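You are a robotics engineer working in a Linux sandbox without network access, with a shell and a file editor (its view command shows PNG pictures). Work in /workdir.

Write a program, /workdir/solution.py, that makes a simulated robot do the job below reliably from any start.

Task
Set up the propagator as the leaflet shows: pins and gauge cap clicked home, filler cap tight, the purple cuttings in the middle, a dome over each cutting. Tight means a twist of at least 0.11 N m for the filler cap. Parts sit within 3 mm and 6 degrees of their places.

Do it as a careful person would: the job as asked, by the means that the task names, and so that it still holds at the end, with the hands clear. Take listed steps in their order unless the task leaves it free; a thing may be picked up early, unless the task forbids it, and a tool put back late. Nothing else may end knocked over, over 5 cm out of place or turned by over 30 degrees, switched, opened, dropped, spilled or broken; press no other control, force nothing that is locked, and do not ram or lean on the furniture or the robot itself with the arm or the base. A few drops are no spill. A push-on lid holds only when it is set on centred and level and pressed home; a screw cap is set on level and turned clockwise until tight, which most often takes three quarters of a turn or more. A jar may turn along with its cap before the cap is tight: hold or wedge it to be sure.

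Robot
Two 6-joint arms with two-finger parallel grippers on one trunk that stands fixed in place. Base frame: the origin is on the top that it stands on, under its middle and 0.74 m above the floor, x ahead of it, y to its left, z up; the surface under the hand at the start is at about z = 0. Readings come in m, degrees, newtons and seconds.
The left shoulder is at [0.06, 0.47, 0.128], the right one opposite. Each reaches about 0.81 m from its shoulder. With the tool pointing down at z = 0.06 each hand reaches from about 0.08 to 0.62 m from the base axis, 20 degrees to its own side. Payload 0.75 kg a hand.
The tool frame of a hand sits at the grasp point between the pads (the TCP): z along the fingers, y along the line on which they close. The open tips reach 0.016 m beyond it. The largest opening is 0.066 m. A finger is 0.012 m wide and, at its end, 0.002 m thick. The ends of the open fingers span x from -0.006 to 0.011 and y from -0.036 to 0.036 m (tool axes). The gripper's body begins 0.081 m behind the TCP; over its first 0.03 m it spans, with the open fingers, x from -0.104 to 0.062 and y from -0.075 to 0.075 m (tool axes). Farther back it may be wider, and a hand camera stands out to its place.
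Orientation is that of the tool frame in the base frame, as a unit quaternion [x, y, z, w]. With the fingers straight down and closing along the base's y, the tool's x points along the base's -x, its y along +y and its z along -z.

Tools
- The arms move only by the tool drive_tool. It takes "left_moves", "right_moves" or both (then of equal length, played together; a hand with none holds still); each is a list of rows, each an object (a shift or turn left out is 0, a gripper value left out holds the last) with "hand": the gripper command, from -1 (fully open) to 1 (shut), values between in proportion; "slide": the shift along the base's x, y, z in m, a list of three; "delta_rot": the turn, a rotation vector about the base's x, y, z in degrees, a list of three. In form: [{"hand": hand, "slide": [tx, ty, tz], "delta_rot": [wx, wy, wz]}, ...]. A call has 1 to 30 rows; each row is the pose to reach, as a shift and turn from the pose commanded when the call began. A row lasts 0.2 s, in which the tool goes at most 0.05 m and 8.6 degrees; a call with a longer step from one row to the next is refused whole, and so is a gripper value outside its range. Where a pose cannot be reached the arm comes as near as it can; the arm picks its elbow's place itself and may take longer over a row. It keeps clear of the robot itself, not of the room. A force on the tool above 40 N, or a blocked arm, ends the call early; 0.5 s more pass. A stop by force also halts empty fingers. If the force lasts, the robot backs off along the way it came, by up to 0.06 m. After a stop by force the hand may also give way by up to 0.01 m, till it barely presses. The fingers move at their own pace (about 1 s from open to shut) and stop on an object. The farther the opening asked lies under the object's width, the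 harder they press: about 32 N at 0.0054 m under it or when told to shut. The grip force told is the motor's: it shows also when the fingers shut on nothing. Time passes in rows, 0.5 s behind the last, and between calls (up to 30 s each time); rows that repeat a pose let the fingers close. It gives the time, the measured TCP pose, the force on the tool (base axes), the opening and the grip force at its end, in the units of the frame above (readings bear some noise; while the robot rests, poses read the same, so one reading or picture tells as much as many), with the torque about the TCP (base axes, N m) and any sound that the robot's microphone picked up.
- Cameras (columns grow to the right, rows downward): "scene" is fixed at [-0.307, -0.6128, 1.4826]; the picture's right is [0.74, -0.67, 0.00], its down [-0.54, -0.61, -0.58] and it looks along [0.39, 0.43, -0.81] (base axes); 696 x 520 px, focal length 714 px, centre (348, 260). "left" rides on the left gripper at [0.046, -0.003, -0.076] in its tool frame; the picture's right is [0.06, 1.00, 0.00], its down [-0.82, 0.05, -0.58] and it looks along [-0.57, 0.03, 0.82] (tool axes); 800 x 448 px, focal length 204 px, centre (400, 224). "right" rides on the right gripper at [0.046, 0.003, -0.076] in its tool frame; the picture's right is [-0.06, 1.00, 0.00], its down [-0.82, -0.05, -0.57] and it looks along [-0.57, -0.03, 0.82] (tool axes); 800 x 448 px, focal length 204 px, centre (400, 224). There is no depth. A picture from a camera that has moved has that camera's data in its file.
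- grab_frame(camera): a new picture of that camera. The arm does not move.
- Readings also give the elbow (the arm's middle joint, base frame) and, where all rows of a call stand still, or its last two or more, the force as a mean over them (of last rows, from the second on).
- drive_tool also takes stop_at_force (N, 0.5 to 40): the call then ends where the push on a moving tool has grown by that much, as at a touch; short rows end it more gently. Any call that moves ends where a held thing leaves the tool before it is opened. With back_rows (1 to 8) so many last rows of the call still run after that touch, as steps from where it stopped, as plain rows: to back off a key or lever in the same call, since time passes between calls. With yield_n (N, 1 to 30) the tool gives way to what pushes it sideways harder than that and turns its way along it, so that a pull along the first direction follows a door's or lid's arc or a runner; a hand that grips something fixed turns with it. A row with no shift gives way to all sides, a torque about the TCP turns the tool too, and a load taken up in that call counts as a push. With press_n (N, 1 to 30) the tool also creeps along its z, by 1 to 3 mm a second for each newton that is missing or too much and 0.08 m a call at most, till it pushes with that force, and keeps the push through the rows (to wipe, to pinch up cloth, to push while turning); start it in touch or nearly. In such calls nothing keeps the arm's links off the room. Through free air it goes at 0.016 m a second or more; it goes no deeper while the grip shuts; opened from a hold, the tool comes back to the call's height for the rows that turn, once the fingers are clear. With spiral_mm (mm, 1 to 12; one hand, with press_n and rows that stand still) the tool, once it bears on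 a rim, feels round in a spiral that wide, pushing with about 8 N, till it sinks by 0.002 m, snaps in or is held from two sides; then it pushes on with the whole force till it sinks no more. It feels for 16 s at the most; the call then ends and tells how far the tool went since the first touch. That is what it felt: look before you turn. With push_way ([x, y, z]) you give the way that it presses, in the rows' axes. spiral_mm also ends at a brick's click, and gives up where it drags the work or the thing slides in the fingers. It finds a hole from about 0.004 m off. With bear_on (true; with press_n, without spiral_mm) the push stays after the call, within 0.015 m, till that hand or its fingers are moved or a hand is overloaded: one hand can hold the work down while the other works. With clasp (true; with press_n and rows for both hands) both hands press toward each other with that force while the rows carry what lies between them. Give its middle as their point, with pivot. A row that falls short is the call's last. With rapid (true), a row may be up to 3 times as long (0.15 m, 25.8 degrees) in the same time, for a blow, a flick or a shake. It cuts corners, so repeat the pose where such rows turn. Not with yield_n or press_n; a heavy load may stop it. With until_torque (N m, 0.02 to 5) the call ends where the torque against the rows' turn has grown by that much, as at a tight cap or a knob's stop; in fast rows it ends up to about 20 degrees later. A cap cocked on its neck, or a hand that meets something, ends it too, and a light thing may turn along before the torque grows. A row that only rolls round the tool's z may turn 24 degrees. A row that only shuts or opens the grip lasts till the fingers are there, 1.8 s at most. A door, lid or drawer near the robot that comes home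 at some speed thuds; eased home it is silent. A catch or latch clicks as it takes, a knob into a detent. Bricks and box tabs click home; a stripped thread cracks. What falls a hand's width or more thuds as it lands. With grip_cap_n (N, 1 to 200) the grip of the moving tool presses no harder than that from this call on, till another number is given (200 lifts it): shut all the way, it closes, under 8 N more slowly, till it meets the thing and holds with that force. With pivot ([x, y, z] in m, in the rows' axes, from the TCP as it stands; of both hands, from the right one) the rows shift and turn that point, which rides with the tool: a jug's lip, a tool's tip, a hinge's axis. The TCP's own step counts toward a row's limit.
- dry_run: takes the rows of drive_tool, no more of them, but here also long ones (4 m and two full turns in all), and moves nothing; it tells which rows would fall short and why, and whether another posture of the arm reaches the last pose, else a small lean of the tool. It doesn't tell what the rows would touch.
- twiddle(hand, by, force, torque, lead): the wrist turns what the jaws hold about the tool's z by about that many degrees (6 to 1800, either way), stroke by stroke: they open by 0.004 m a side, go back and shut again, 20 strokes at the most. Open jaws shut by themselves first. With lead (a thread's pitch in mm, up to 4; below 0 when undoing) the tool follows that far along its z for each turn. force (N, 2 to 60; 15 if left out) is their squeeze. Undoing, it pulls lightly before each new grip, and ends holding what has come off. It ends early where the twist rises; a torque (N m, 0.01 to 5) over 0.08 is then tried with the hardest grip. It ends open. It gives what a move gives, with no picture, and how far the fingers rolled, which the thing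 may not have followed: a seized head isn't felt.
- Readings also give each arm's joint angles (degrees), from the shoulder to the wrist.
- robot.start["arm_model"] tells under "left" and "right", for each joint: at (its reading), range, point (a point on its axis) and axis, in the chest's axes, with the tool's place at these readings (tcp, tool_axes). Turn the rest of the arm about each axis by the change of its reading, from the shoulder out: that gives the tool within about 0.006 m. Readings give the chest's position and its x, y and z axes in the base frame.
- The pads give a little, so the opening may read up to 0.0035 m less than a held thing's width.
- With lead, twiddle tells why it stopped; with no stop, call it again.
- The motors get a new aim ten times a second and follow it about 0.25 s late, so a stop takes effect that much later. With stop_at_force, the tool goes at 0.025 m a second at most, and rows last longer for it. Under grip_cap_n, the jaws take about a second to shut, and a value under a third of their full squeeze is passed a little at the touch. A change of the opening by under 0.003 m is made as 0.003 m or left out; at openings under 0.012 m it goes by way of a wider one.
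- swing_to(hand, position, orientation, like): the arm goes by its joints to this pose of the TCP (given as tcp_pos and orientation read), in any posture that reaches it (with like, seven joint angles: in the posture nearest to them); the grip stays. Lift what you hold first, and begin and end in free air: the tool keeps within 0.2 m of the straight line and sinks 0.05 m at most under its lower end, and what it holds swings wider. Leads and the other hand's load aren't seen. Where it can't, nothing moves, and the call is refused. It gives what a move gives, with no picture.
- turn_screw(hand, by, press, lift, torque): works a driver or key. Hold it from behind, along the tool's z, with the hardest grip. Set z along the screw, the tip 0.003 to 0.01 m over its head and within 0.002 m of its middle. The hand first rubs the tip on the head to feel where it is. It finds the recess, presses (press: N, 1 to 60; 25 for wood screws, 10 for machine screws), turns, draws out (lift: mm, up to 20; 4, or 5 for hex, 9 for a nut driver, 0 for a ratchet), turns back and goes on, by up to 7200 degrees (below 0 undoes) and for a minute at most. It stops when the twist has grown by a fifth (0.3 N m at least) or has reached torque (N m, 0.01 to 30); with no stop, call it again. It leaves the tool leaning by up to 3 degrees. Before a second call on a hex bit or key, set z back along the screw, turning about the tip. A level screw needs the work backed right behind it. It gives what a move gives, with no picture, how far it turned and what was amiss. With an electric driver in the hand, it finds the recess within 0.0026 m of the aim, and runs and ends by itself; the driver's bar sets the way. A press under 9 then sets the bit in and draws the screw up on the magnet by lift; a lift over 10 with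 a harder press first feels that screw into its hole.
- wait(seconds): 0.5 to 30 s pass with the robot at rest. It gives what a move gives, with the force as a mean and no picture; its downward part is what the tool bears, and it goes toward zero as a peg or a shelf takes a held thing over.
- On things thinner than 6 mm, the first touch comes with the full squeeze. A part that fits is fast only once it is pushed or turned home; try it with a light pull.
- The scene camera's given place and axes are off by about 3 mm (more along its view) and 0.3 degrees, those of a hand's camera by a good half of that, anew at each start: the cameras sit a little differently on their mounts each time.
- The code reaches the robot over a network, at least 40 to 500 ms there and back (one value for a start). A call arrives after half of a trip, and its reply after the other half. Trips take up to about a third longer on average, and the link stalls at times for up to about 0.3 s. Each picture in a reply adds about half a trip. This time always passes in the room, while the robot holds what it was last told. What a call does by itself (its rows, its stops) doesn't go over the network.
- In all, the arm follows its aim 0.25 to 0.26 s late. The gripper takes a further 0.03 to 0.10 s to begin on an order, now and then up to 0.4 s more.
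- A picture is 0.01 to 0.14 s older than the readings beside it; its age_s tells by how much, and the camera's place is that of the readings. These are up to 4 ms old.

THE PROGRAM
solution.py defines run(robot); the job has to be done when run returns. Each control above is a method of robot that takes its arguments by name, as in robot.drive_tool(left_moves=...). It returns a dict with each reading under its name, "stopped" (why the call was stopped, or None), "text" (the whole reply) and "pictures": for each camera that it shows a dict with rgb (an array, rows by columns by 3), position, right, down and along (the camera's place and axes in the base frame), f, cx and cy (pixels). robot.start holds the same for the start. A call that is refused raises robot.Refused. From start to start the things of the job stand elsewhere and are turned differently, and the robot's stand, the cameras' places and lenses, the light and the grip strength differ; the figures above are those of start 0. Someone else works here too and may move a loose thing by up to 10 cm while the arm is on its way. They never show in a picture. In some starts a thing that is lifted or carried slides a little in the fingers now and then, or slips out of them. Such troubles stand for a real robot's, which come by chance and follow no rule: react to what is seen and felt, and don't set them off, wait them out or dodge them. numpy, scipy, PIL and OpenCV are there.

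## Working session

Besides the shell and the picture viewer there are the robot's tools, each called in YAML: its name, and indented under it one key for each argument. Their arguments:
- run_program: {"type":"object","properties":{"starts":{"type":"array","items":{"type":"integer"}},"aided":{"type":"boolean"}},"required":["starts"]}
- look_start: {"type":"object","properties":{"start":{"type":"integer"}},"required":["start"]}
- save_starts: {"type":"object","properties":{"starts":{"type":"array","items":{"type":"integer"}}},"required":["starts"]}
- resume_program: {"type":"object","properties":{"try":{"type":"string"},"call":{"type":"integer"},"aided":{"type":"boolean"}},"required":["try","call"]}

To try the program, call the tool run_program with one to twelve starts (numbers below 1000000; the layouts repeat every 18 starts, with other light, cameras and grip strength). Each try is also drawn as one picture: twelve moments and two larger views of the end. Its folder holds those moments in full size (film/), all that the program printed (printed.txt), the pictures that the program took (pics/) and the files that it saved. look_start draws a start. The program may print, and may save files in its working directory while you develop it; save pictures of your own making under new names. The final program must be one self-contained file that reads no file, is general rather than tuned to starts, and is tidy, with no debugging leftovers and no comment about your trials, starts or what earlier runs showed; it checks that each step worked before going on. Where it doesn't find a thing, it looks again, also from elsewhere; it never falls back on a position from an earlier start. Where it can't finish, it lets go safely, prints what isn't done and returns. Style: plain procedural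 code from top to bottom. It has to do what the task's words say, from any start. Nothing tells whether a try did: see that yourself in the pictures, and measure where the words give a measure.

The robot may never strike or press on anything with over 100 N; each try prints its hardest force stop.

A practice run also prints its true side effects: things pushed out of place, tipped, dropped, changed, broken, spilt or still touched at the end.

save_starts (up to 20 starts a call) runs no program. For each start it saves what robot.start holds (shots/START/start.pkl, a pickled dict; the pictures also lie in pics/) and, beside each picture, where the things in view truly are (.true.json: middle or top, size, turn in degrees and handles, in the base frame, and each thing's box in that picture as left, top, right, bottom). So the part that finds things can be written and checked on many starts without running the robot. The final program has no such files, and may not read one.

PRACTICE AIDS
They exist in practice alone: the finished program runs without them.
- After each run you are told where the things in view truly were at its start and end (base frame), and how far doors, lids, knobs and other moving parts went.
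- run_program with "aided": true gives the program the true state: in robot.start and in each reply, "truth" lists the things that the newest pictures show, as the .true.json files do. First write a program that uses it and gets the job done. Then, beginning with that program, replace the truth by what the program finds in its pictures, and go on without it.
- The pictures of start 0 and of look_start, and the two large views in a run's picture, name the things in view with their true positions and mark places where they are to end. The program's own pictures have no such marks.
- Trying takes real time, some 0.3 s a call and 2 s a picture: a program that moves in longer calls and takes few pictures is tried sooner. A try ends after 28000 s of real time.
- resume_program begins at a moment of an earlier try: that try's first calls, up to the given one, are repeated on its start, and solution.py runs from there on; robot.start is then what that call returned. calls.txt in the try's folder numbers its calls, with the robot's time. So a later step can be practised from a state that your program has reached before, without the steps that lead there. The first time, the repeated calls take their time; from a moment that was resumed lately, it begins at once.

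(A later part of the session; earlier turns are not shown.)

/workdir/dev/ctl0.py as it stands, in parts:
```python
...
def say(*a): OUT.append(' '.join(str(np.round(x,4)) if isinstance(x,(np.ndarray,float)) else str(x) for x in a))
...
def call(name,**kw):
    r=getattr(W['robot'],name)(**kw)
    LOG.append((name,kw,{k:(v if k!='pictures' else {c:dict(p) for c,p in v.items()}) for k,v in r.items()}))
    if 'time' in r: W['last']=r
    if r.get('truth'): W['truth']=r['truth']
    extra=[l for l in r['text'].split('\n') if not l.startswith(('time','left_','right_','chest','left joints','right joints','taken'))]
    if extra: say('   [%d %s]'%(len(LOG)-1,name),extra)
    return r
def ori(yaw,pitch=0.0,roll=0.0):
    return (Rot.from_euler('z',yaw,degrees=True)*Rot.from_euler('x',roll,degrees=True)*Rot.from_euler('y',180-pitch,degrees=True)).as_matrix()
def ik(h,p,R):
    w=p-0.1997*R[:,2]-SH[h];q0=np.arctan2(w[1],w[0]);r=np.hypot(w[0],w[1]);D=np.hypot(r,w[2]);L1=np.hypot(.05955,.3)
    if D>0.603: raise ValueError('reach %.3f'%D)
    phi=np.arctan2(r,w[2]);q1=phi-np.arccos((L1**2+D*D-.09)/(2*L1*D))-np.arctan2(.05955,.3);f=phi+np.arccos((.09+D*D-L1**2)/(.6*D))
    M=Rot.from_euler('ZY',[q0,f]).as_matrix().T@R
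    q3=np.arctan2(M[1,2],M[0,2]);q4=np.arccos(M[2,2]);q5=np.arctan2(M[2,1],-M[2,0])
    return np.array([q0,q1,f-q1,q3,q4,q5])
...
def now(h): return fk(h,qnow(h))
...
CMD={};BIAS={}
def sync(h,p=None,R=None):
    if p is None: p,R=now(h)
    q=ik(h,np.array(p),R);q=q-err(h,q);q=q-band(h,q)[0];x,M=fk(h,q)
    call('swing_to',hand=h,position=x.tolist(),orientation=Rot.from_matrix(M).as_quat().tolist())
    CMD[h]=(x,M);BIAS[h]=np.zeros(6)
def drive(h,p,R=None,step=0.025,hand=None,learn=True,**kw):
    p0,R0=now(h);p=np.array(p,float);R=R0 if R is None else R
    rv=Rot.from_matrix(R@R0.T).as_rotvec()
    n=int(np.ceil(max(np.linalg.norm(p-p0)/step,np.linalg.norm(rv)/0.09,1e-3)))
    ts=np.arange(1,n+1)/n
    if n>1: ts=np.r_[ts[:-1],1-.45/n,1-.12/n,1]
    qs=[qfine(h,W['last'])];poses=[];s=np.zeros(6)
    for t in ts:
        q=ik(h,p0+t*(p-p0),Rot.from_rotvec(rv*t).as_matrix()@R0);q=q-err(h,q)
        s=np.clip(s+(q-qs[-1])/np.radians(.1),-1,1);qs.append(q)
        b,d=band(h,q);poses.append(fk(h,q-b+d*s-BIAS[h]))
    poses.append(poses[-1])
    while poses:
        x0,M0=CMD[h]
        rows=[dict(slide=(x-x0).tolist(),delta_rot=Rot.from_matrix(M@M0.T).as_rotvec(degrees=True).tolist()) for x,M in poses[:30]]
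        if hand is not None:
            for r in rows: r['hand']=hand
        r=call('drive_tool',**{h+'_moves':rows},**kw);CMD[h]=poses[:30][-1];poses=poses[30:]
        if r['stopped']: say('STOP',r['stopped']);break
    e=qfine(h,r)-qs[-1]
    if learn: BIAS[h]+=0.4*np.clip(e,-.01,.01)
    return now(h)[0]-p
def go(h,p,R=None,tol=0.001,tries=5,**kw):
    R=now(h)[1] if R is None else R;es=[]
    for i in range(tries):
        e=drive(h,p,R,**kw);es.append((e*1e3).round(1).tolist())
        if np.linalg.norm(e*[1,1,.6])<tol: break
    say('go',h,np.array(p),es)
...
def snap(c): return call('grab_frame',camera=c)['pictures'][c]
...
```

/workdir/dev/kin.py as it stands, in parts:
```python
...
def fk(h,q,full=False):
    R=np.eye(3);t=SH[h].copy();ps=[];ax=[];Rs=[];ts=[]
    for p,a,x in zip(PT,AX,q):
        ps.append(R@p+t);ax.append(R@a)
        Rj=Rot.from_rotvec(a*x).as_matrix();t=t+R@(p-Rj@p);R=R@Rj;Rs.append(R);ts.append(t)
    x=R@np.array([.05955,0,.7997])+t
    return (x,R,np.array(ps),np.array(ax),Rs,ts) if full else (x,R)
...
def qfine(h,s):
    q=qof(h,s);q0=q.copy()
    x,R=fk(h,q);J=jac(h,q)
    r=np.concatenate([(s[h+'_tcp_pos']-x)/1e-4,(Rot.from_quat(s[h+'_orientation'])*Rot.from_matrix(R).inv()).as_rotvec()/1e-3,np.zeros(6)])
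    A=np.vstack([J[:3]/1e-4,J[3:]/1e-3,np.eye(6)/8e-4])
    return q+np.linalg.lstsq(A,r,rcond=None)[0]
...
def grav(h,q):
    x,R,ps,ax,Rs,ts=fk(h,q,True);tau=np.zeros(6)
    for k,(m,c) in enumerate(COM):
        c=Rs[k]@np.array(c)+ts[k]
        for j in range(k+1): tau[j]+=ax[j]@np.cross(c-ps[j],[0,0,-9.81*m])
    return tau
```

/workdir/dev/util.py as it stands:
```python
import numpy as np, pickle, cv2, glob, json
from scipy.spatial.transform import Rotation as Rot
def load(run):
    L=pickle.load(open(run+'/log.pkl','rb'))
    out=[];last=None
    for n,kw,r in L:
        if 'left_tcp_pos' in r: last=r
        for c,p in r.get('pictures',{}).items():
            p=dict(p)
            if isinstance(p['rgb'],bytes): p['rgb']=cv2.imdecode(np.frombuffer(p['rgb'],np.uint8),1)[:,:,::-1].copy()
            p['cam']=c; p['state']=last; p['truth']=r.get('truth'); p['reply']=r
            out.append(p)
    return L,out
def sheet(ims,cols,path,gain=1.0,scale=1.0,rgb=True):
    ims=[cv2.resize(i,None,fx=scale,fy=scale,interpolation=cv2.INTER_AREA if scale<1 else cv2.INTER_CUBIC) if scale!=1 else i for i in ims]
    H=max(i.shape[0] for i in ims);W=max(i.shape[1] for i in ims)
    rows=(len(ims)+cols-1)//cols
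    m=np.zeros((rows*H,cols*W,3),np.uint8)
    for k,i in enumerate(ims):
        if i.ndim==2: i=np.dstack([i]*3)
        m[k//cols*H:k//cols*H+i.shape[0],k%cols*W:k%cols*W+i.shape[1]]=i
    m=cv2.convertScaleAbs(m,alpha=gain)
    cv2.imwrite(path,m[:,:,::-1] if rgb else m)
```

View /workdir/v/b.png

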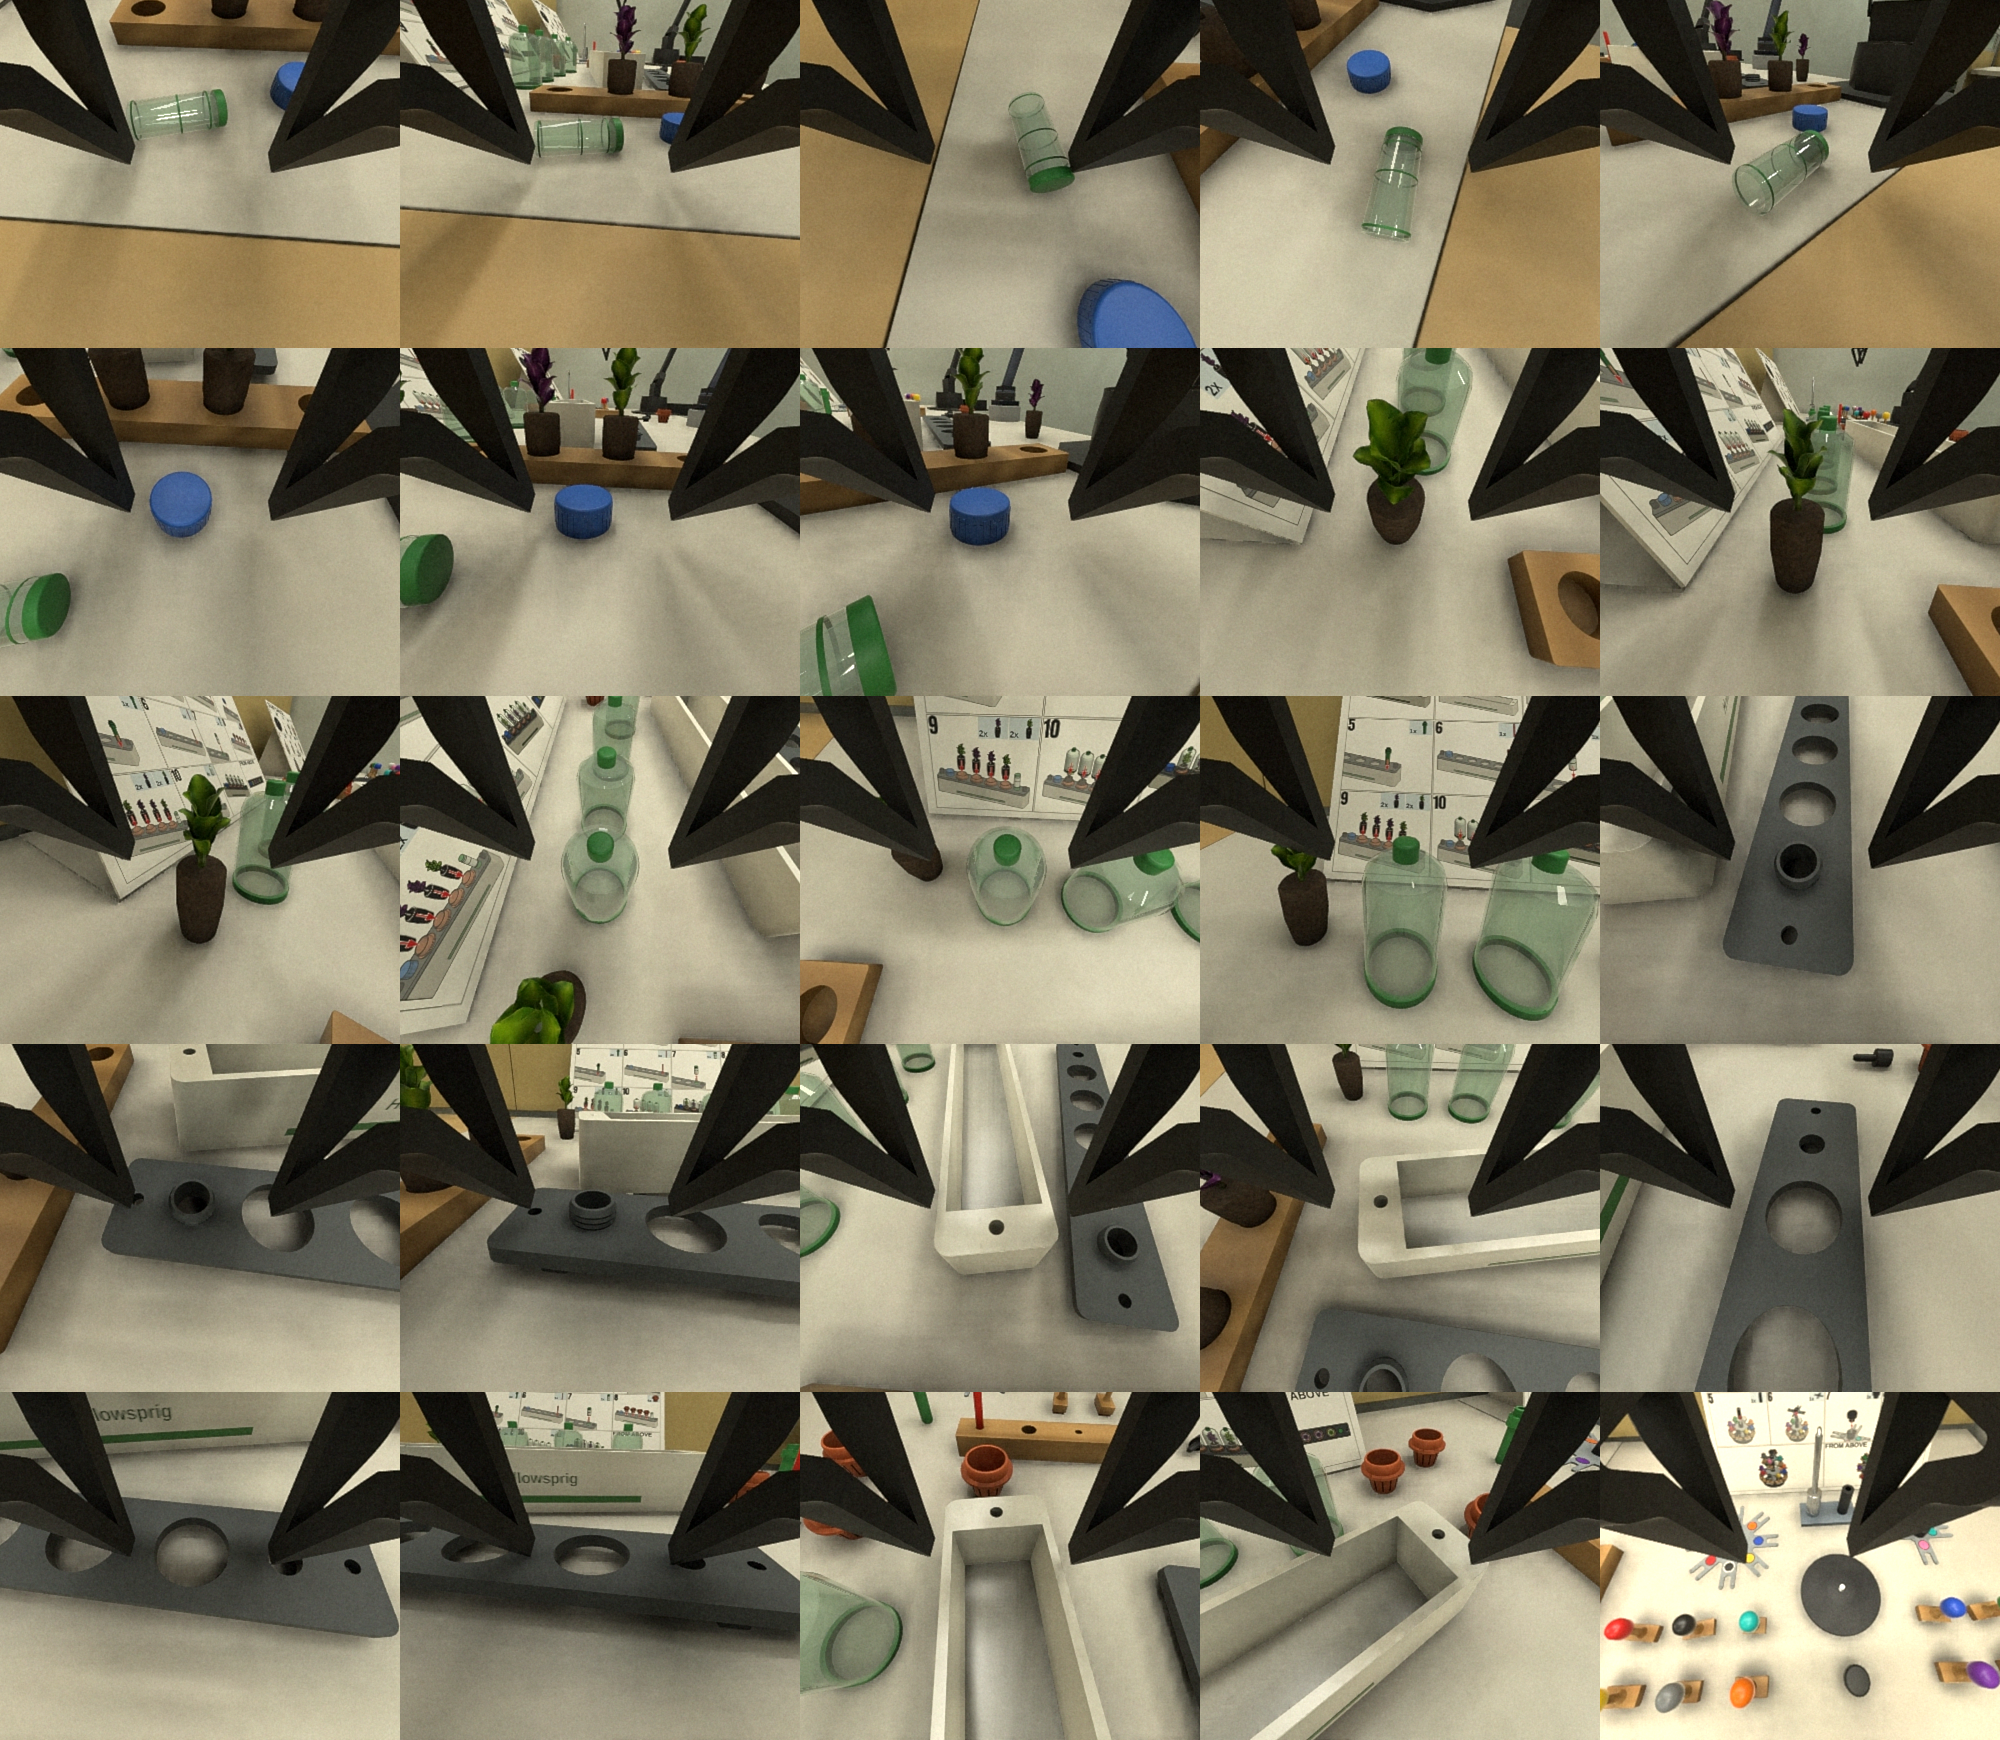

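```bash
cd /workdir/dev; grep "^go" ../runs/007_start0/out.txt | tail -6 | cut -c1-170; python3 -c "
from util import *
L,P=load('../runs/007_start0')
for n,kw,r in L[-4:]:
    if 'time' in r: print(n,r['right_joint angles'],r['right_tcp_pos'],r['right_wrist_force'])
for i in (10,25): s=P[i]['state'];print(s['left_joint angles'],s['left_tcp_pos'],s['left_wrist_force'],s['left_torque'])
sheet([p['rgb'][::-1,::-1] for p in P[3:9]],2,'../v/a.png',2.5)
"
```

```text
go right [ 0.483 -0.184  0.15 ] [[1.2, -1.0, -2.3]]
go right [ 0.483 -0.184  0.06 ] [[-1.1, -0.5, -1.1], [-0.7, -1.0, -0.7], [0.4, 0.4, 0.7]]
go right [ 0.4834 -0.1836  0.15  ] [[0.7, 0.5, -3.3]]
go right [ 0.484  -0.1831  0.15  ] [[1.0, 0.3, 0.6]]
go right [ 0.529  -0.0938  0.15  ] [[0.2, -1.5, 0.0]]
go right [ 0.529  -0.0938  0.0588] [[-0.4, 0.2, -0.7]]
drive_tool [27.6, 14.0, 0.0, 94.2, 25.7, 44.0, -49.1] [0.4865, -0.1794, 0.1472] [0.4, -0.7, -7.3]
drive_tool [33.8, 50.3, 0.0, 28.0, 15.5, 90.0, -55.8] [0.5304, -0.0909, 0.1459] [-20.6, -15.0, -6.1]
drive_tool [34.0, 48.4, 0.0, 49.3, 16.2, 70.9, -61.3] [0.5293, -0.0897, 0.0539] [1.7, 1.6, 5.4]
[-37.0, 16.2, 0.0, 117.9, 28.3, 72.2, -142.2] [0.3407, 0.5687, 0.028] [10.1, 9.3, -4.3] [-0.21, 0.18, -0.21]
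[69.9, -18.8, 0.0, 157.0, -53.3, 42.8, 110.2] [0.2299, 0.3228, 0.0443] [0.0, -0.5, 5.6] [0.22, -0.09, 0.09]
```

View /workdir/v/a.png

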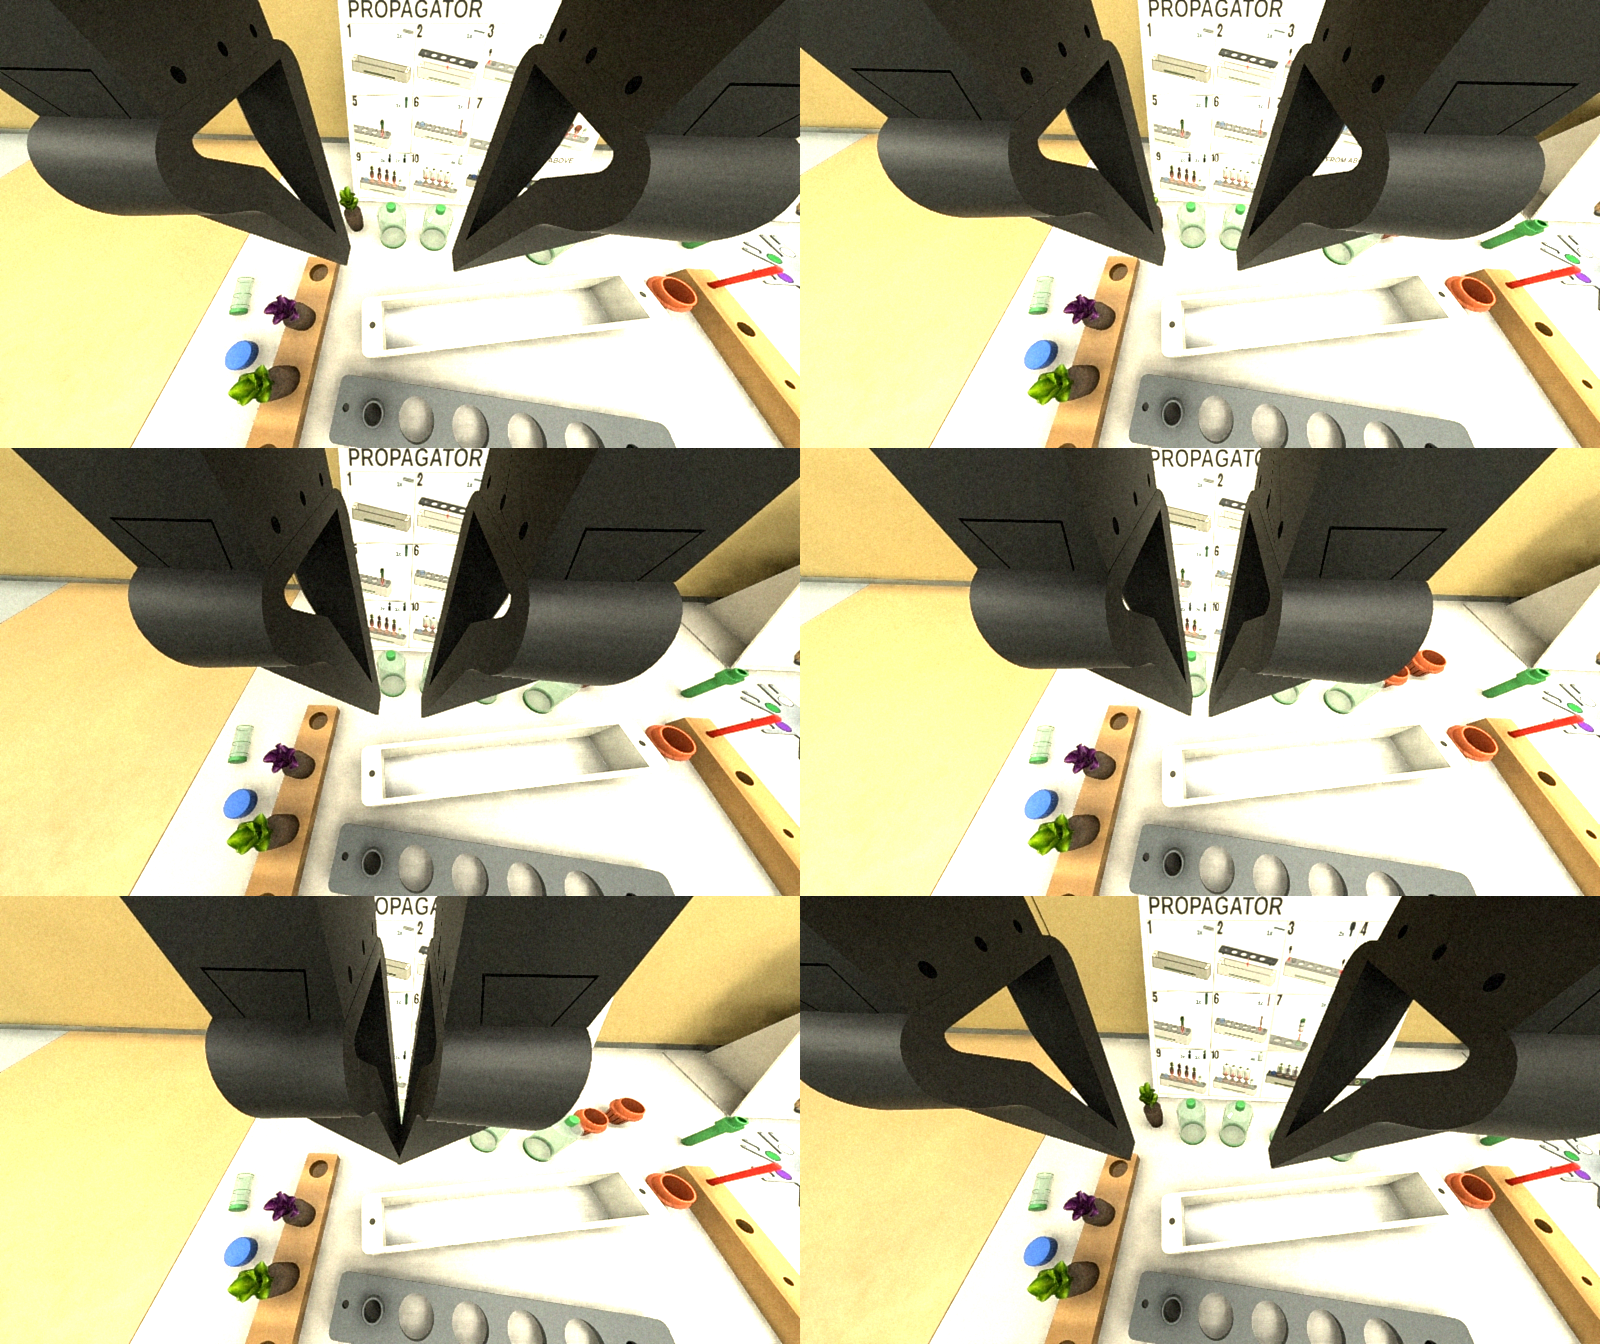

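```bash
cd /workdir; python3 - <<'EOF'
s=open('dev/ctl0.py').read()
s=s.replace("""    poses.append(poses[-1])
    while poses:""","""    poses.append(poses[-1])
    fine=[];x0,M0=CMD[h]
    for x,M in poses:
        v=Rot.from_matrix(M@M0.T).as_rotvec();k=int(max(np.linalg.norm(x-x0)/.045,np.linalg.norm(v)/.14))+1
        fine+=[(x0+(x-x0)*i/k,Rot.from_rotvec(v*i/k).as_matrix()@M0) for i in range(1,k+1)];x0,M0=x,M
    poses=fine
    while poses:""")
open('dev/ctl0.py','w').write(s)
EOF
cat dev/kin.py dev/ctl0.py > solution.py; cat >> solution.py <<'EOF'
def visit(h,c,views,zs=0.15):
    for yaw,pitch,back in views:
        R=ori(yaw,pitch);p=np.array(c)-back*R[:,2]
        try:
            q=ik(h,p,R);ik(h,np.array([p[0],p[1],zs]),R)
        except ValueError as e: say('skip',c,yaw);continue
        x=now(h)[0]
        go(h,[x[0],x[1],zs],tries=1);go(h,[p[0],p[1],zs],R,tries=1);go(h,p,R,tries=2);snap(h)
    x=now(h)[0];go(h,[x[0],x[1],zs],tries=1)
def main():
    sync('right',[0.35,-0.3,0.25],ori(45));sync('left',[0.33,0.4,0.25],ori(0))
    h='right'
    visit(h,[0.529,-0.087,0.025],[(45,35,0.01),(70,45,0.01)])
    visit(h,[0.403,-0.132,0.09],[(90,0,0.02),(90,35,0.0)],0.17)
    visit(h,[0.389,-0.066,0.05],[(0,0,0.02),(30,30,0.02)],0.17)
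    visit(h,[0.104,-0.061,0.03],[(90,0,0.02),(120,35,0.01)])
    visit(h,[0.125,-0.135,0.01],[(90,0,0.02),(90,35,0.02),(170,0,0.02),(170,35,0.02)])
    visit(h,[0.3,-0.14,0.03],[(90,0,0.02),(0,0,0.02)])
    h='left'
    go(h,[0.345,0.569,0.15],ori(-90,35),tries=1)
    for z in (0.08,0.06,0.045,0.035,0.03):
        go(h,[0.345,0.585,z],ori(-90,35),tries=2)
        say(call('dry_run',left_moves=[dict(slide=[0,0,0])])['text'])
    snap('scene')
EOF
```

```text
(no output)
```

run_program:
  starts: [0]
  aided: true

```text
start 0: the program ran to its end; ended at 164 s after 87 calls; force stops 0; side effects: none; picture: runs/008_start0/film.png
truly, at the start (base frame, m): propagator trough middle [0.347, 0.169, 0.03], turned -81.0 degrees; propagator deck middle [0.232, 0.192, 0.013], turned -93.0 degrees; wick pot middle [0.104, -0.061, 0.02], turned 175.0 degrees; green cutting middle [0.261, 0.43, 0.055], turned 91.0 degrees; plant dome middle [0.473, 0.252, 0.046], turned 100.0 degrees; wick pot middle [0.529, -0.087, 0.02], turned -14.0 degrees; purple cutting middle [0.093, 0.285, 0.05], turned 18.0 degrees; plant dome middle [0.473, 0.324, 0.046], turned 101.0 degrees; wick pot middle [0.389, -0.066, 0.02], turned 69.0 degrees; purple cutting middle [0.327, 0.431, 0.055], turned -109.0 degrees; plant dome middle [0.468, 0.164, 0.046], turned 0.0 degrees; wick pot middle [0.502, -0.012, 0.02], turned 94.0 degrees; green cutting middle [0.491, 0.393, 0.05], turned -45.0 degrees; plant dome middle [0.457, 0.074, 0.046], turned -59.0 degrees; gauge tube middle [0.483, -0.184, 0.036], turned 71.0 degrees; gauge float middle [0.403, -0.132, 0.048], turned 90.0 degrees
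truly, at the end (base frame, m): propagator trough middle [0.347, 0.169, 0.03], turned -81.0 degrees; propagator deck middle [0.232, 0.192, 0.013], turned -93.0 degrees; wick pot middle [0.104, -0.061, 0.02], turned 175.0 degrees; green cutting middle [0.261, 0.43, 0.055], turned 91.0 degrees; plant dome middle [0.473, 0.252, 0.046], turned 100.0 degrees; wick pot middle [0.529, -0.087, 0.02], turned -14.0 degrees; purple cutting middle [0.093, 0.285, 0.05], turned 18.0 degrees; plant dome middle [0.473, 0.324, 0.046], turned 101.0 degrees; wick pot middle [0.389, -0.066, 0.02], turned 69.0 degrees; purple cutting middle [0.327, 0.431, 0.055], turned -109.0 degrees; plant dome middle [0.468, 0.164, 0.046], turned 0.0 degrees; wick pot middle [0.502, -0.012, 0.02], turned 94.0 degrees; green cutting middle [0.491, 0.393, 0.05], turned -45.0 degrees; plant dome middle [0.457, 0.074, 0.046], turned -59.0 degrees; gauge tube middle [0.483, -0.184, 0.036], turned 71.0 degrees; gauge float middle [0.403, -0.132, 0.048], turned 90.0 degrees
```

```bash
cd /workdir/dev; tail -16 ../runs/008_start0/out.txt | cut -c1-170; python3 -c "
from util import *
L,P=load('../runs/008_start0')
_,Q=load('../runs/007_start0')
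print(len(P))
sheet([p['rgb'][::-1,::-1][130:,240:560] for p in Q[39:44]+P[3:-1]],6,'../v/b.png',1.3)
for p in P[3:-1]:
  for t in p['truth']:
    if t['name'] in ('deck pin','filler cap','gauge cap'): print(t)
"
```

```text
go left [0.345 0.569 0.15 ] [[-0.6, -1.4, -1.4]]
go left [0.345 0.585 0.08 ] [[1.0, 1.5, 1.5], [1.3, 1.1, 1.3]]
   [77 dry_run] ['every row is in reach']
every row is in reach
go left [0.345 0.585 0.06 ] [[0.3, 1.2, 1.6], [0.3, 0.8, 1.1]]
   [80 dry_run] ['every row is in reach']
every row is in reach
go left [0.345 0.585 0.045] [[0.3, -0.8, 0.1]]
   [82 dry_run] ['every row is in reach']
every row is in reach
go left [0.345 0.585 0.035] [[-0.1, -0.6, 0.1]]
   [84 dry_run] ['every row is in reach']
every row is in reach
go left [0.345 0.585 0.03 ] [[0.1, -0.7, 0.9]]
   [86 dry_run] ['every row is in reach']
every row is in reach
18
```

View /workdir/v/b.png

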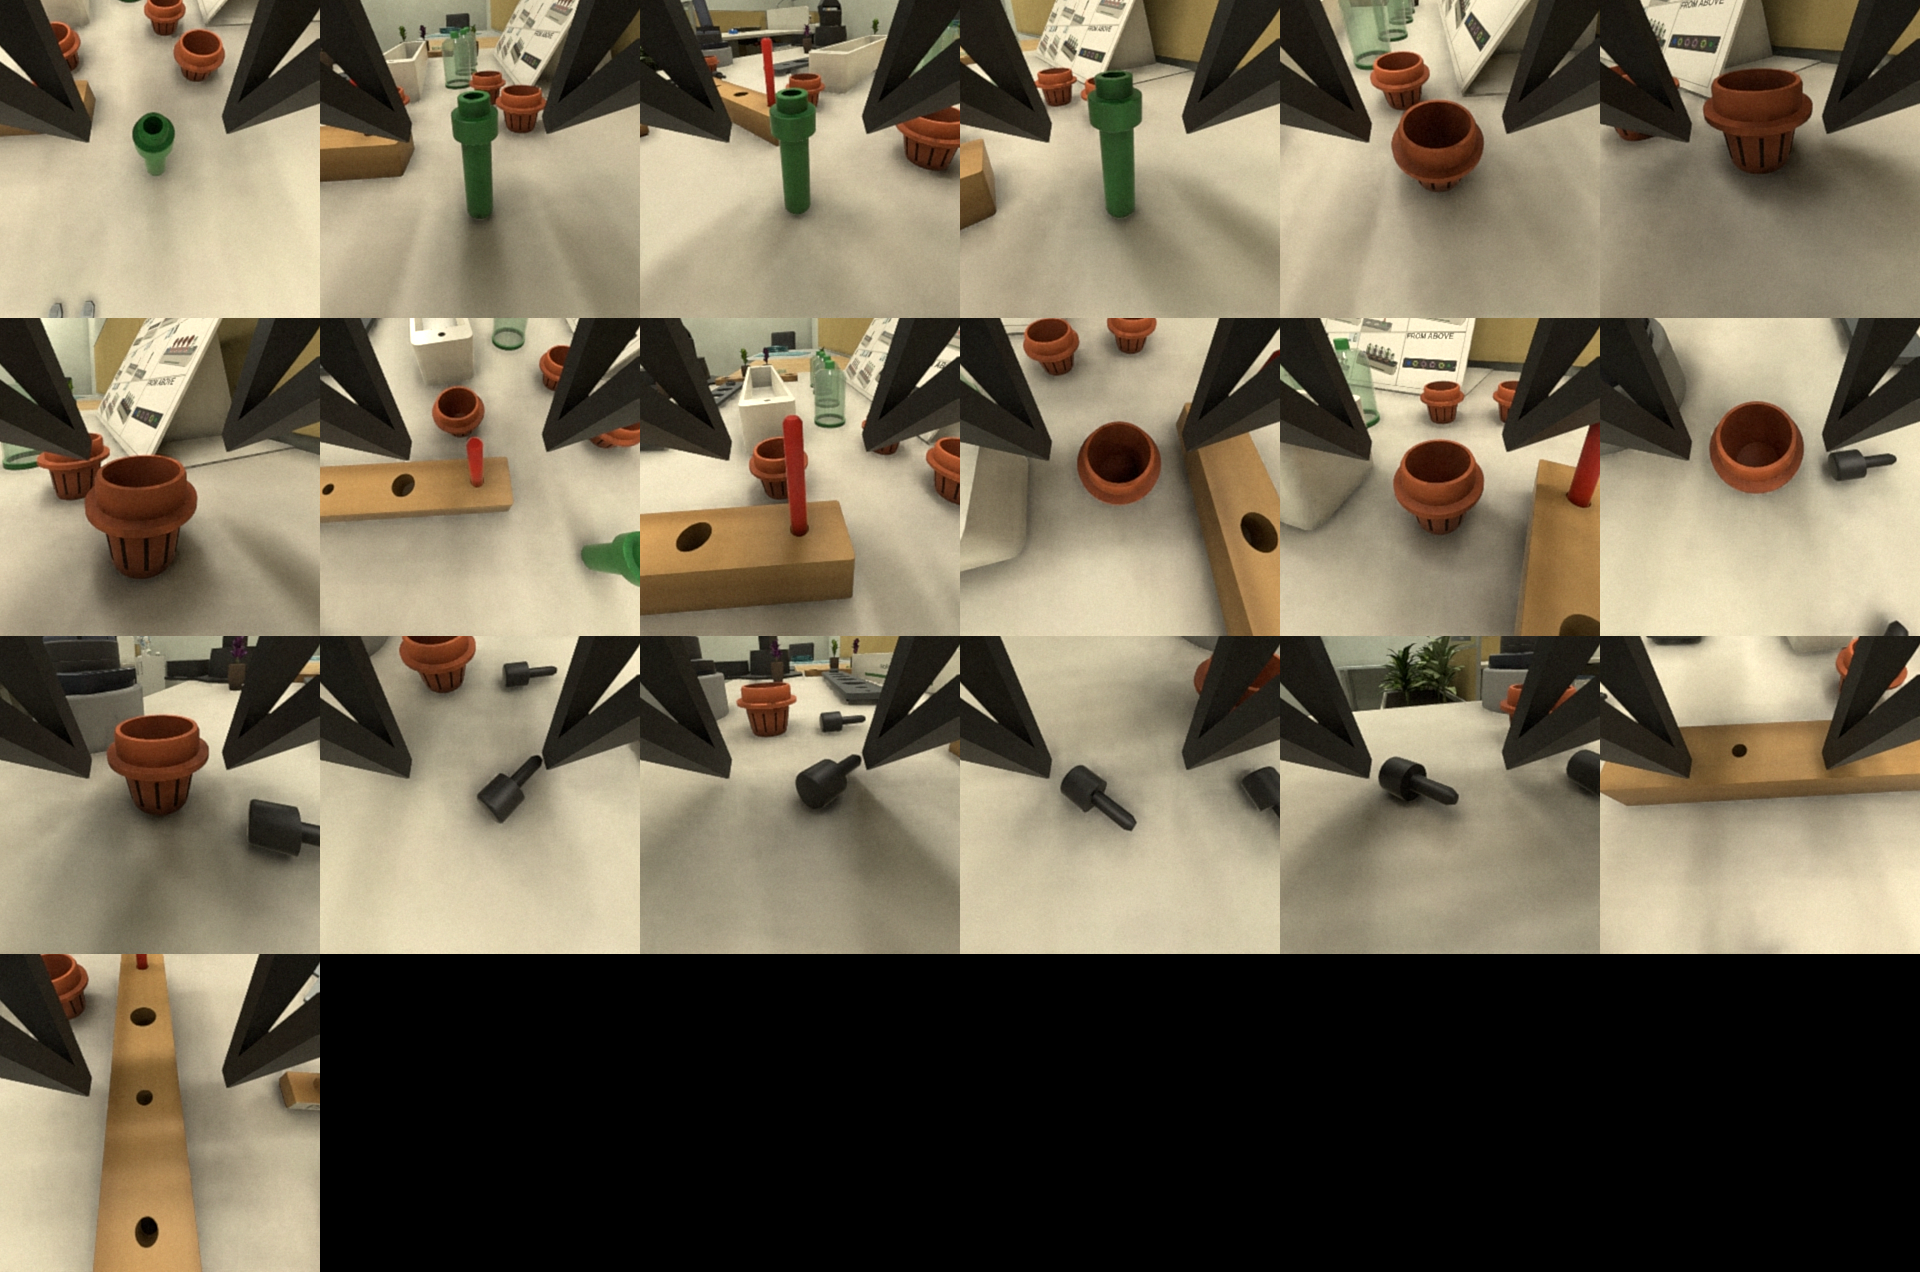

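```bash
cd /workdir/dev; cat > geo0.py <<'EOF'
from util import *; from kin import *
np.set_printoptions(suppress=True,linewidth=200,precision=4)
CAL={'left':(np.radians([-0.09,-0.6,-0.48,-0.68,-0.2,0.18]),np.radians([0,.01,.1,-.12,-.17,-.09]),np.array([-0.71,1.07,0.58])/1e3,np.radians([-0.08,0.17,-0.01])),'right':(np.radians([-0.62,-0.76,0.06,1.05,0.97,1.01]),np.radians([0,.03,.05,.04,-.4,-.08]),np.array([1.3,-0.66,-1.27])/1e3,np.radians([0.04,-0.12,0.01]))}
def prep(p):
    h=p['cam']
    if h=='scene': return
    q=qfine(h,p['state']);x,R=fk(h,q);u,_,vt=np.linalg.svd(np.array([p['right'],p['down'],p['along']]).T)
    t=R.T@(p['position']-x)+CAL[h][2];M=Rot.from_rotvec(CAL[h][3]).as_matrix()@R.T@u@vt
    x,R=fk(h,q+CAL[h][0]+CAL[h][1]*grav(h,q));p['C']=x+R@t;p['R']=R@M;p['t']=t;p['M']=M
def plane(p,o,a,b,ra,rb,S=8000,gain=1.6,st=0.005):
    K=np.array([[p['f'],0,p['cx']-.5],[0,p['f'],p['cy']-.5],[0,0,1]]);o=np.array(o,float);a=np.array(a,float);b=np.array(b,float)
    H=K@p['R'].T@np.column_stack([a/S,-b/S,o+a*ra[0]+b*rb[1]-p['C']])
    w=cv2.warpPerspective(p['rgb'],H,(int((ra[1]-ra[0])*S),int((rb[1]-rb[0])*S)),flags=cv2.INTER_CUBIC|cv2.WARP_INVERSE_MAP)
    w=(255*np.clip(w/255*gain,0,1)**0.7).astype(np.uint8);g=w.copy()
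    for k in range(int(np.ceil(ra[0]/st)),int(ra[1]/st)+1):
        u=int((k*st-ra[0])*S);cv2.line(g,(u,0),(u,2000),(0,255,255) if k%2==0 else (0,120,255))
        if k%2==0: cv2.putText(w,'%d'%round(k*st*1e3),(u-8,10),0,.35,(255,0,0))
    for k in range(int(np.ceil(rb[0]/st)),int(rb[1]/st)+1):
        v=int((rb[1]-k*st)*S);cv2.line(g,(0,v),(4000,v),(0,255,255) if k%2==0 else (0,120,255))
        if k%2==0: cv2.putText(w,'%d'%round(k*st*1e3),(0,v+3),0,.35,(255,0,0))
    return cv2.addWeighted(w,.75,g,.25,0)
def elev(p,xy,r=0.03,z=(-0.012,0.105),**kw):
    d=np.r_[np.array(xy)-p['C'][:2],0];d/=np.linalg.norm(d)
    return plane(p,[*xy,0],np.cross(d,[0,0,1]),[0,0,1],(-r,r),z,**kw)
_,Q=load('../runs/007_start0');_,P=load('../runs/008_start0')
for p in P+Q: prep(p)
EOF
python3 -c "
from geo0 import *
sheet([elev(Q[42],[.483,-.184],.02),elev(P[3],[.529,-.087]),elev(P[6],[.403,-.132],.02),elev(Q[19],[.491,.393],.025),elev(Q[22],[.473,.324])],5,'../v/a.png',scale=.8)
c,s=np.cos(np.radians(-93)),np.sin(np.radians(-93));c2,s2=np.cos(np.radians(-81)),np.sin(np.radians(-81))
D=lambda p,r:plane(p,[.232,.192,.015],[c,s,0],[-s,c,0],r,(-.04,.04),5000,2)
T=lambda p,r:plane(p,[.347,.169,.06],[c2,s2,0],[-s2,c2,0],r,(-.04,.04),5000,1.2)
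sheet([D(Q[23],(-.19,0)),D(Q[28],(0,.19)),D(Q[24],(-.19,0)),D(Q[29],(0,.19)),T(Q[26],(-.19,0)),T(Q[31],(0,.19))],2,'../v/b.png')
"
```

```text
(no output)
```

View /workdir/v/a.png

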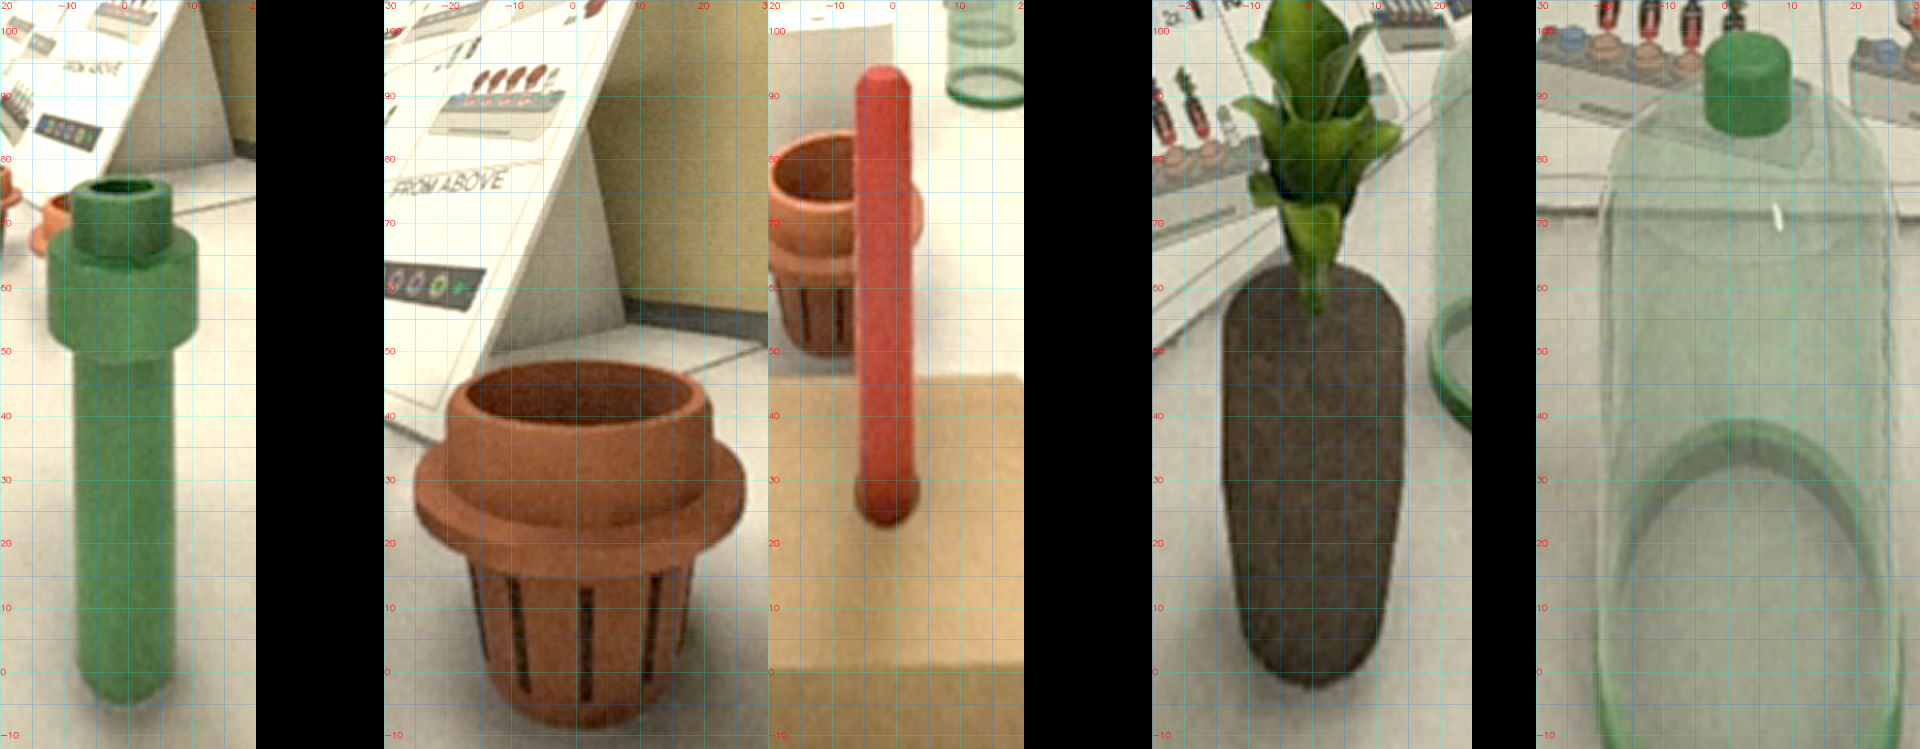

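View /workdir/v/b.png

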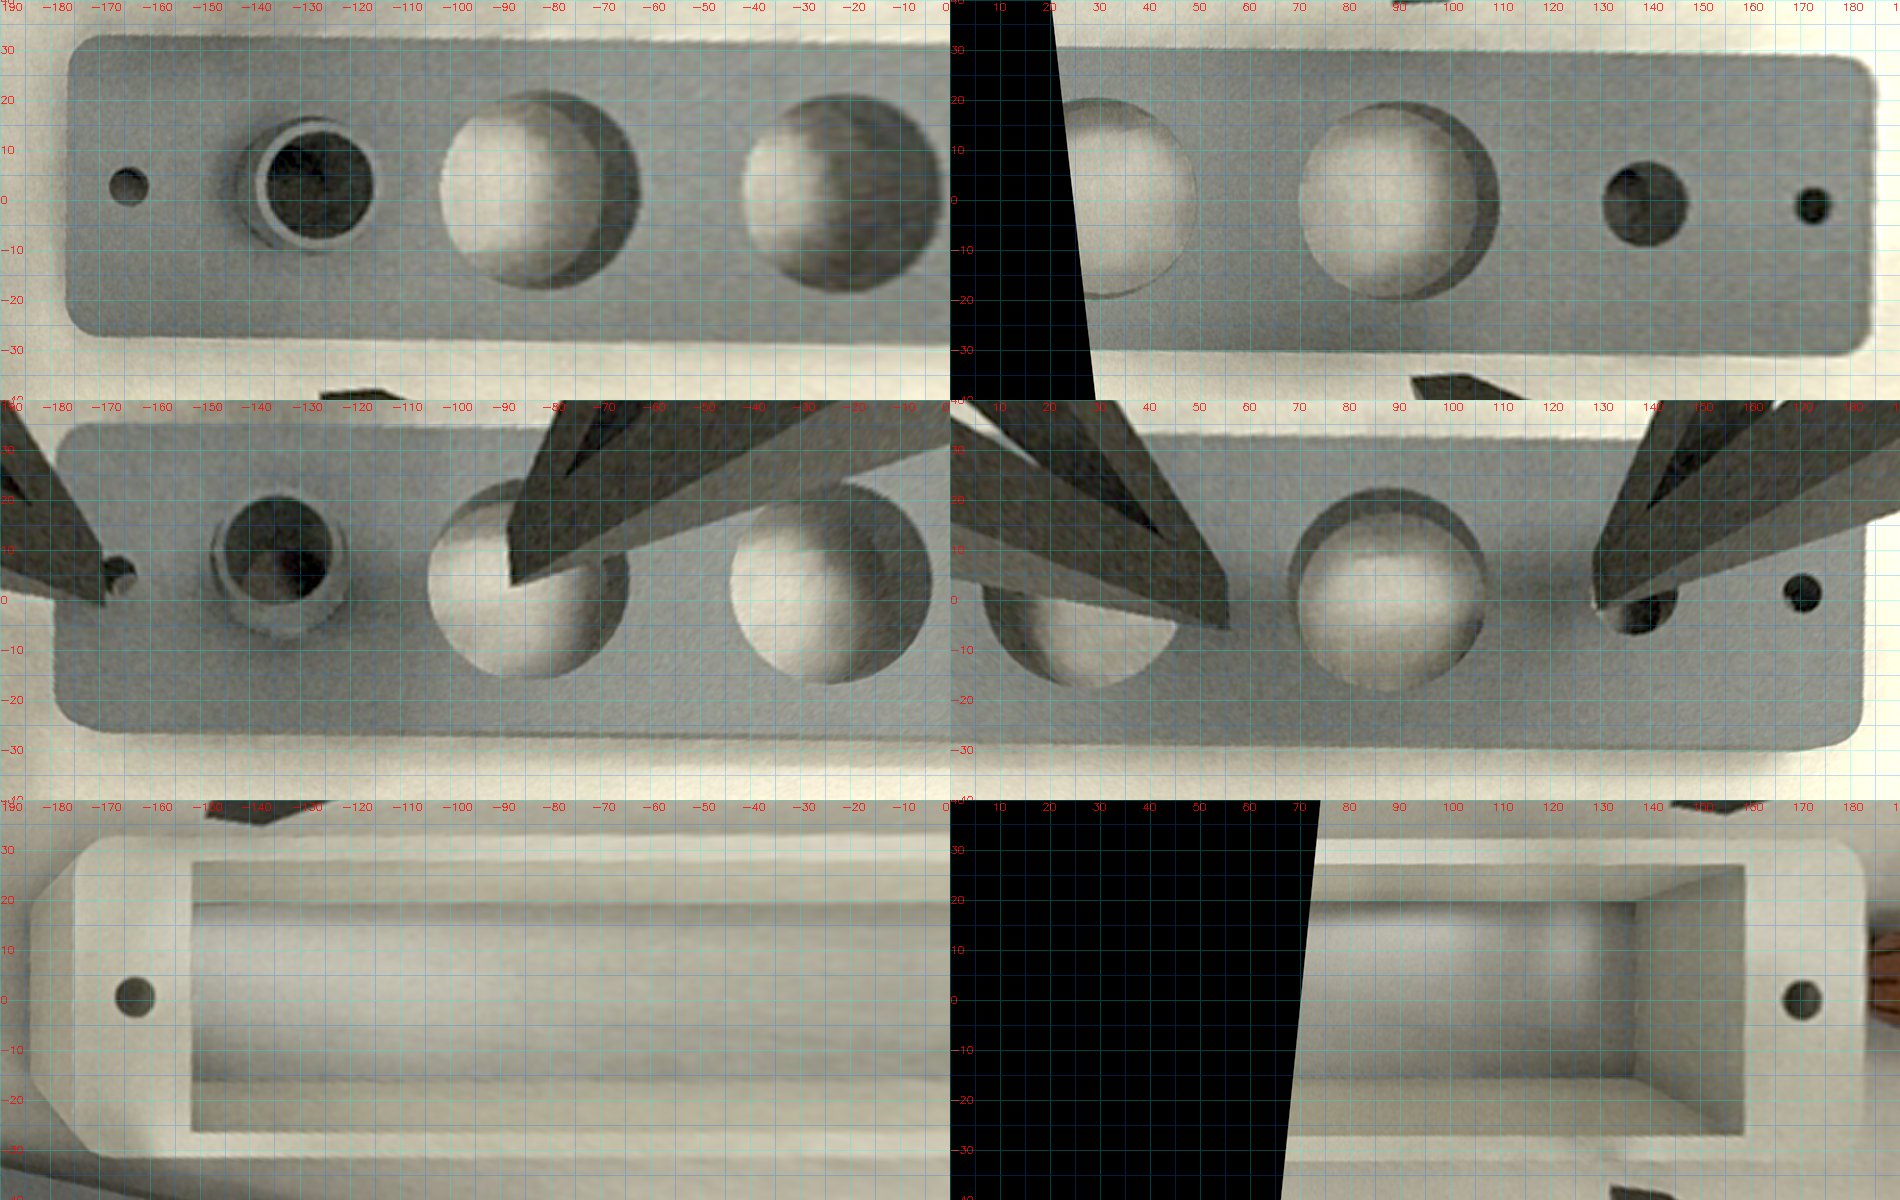

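```bash
cd /workdir/dev; python3 -c "
from geo0 import *
def g(p):
    im=(255*np.clip(p['rgb'][::-1,::-1]/255*2.6,0,1)**.8).astype(np.uint8)[:290,:420]
    im=cv2.resize(im,None,fx=2.3,fy=2.3,interpolation=cv2.INTER_CUBIC)
    for u in range(0,420,20):
        for v in range(0,290,20):
            cv2.circle(im,(int(u*2.3),int(v*2.3)),1,(255,0,0),-1)
        cv2.putText(im,str(u),(int(u*2.3)-8,660),0,.35,(255,0,0))
    for v in range(0,290,20): cv2.putText(im,str(v),(935,int(v*2.3)+4),0,.35,(255,0,0))
    return im
sheet([g(Q[8]),g(Q[4]),g(Q[5]),g(Q[7])],2,'../v/a.png')
print(Q[8]['t'],Q[8]['M'],Q[36]['t'],Q[36]['M'])
"
```

```text
[ 0.046  -0.0027 -0.0751] [[ 0.0602 -0.8185 -0.5713]
 [ 0.9982  0.0479  0.0366]
 [-0.0026 -0.5725  0.8199]] [ 0.0478  0.0019 -0.0775] [[-0.0612 -0.8154 -0.5756]
 [ 0.9981 -0.0497 -0.0356]
 [ 0.0004 -0.5767  0.8169]]
```

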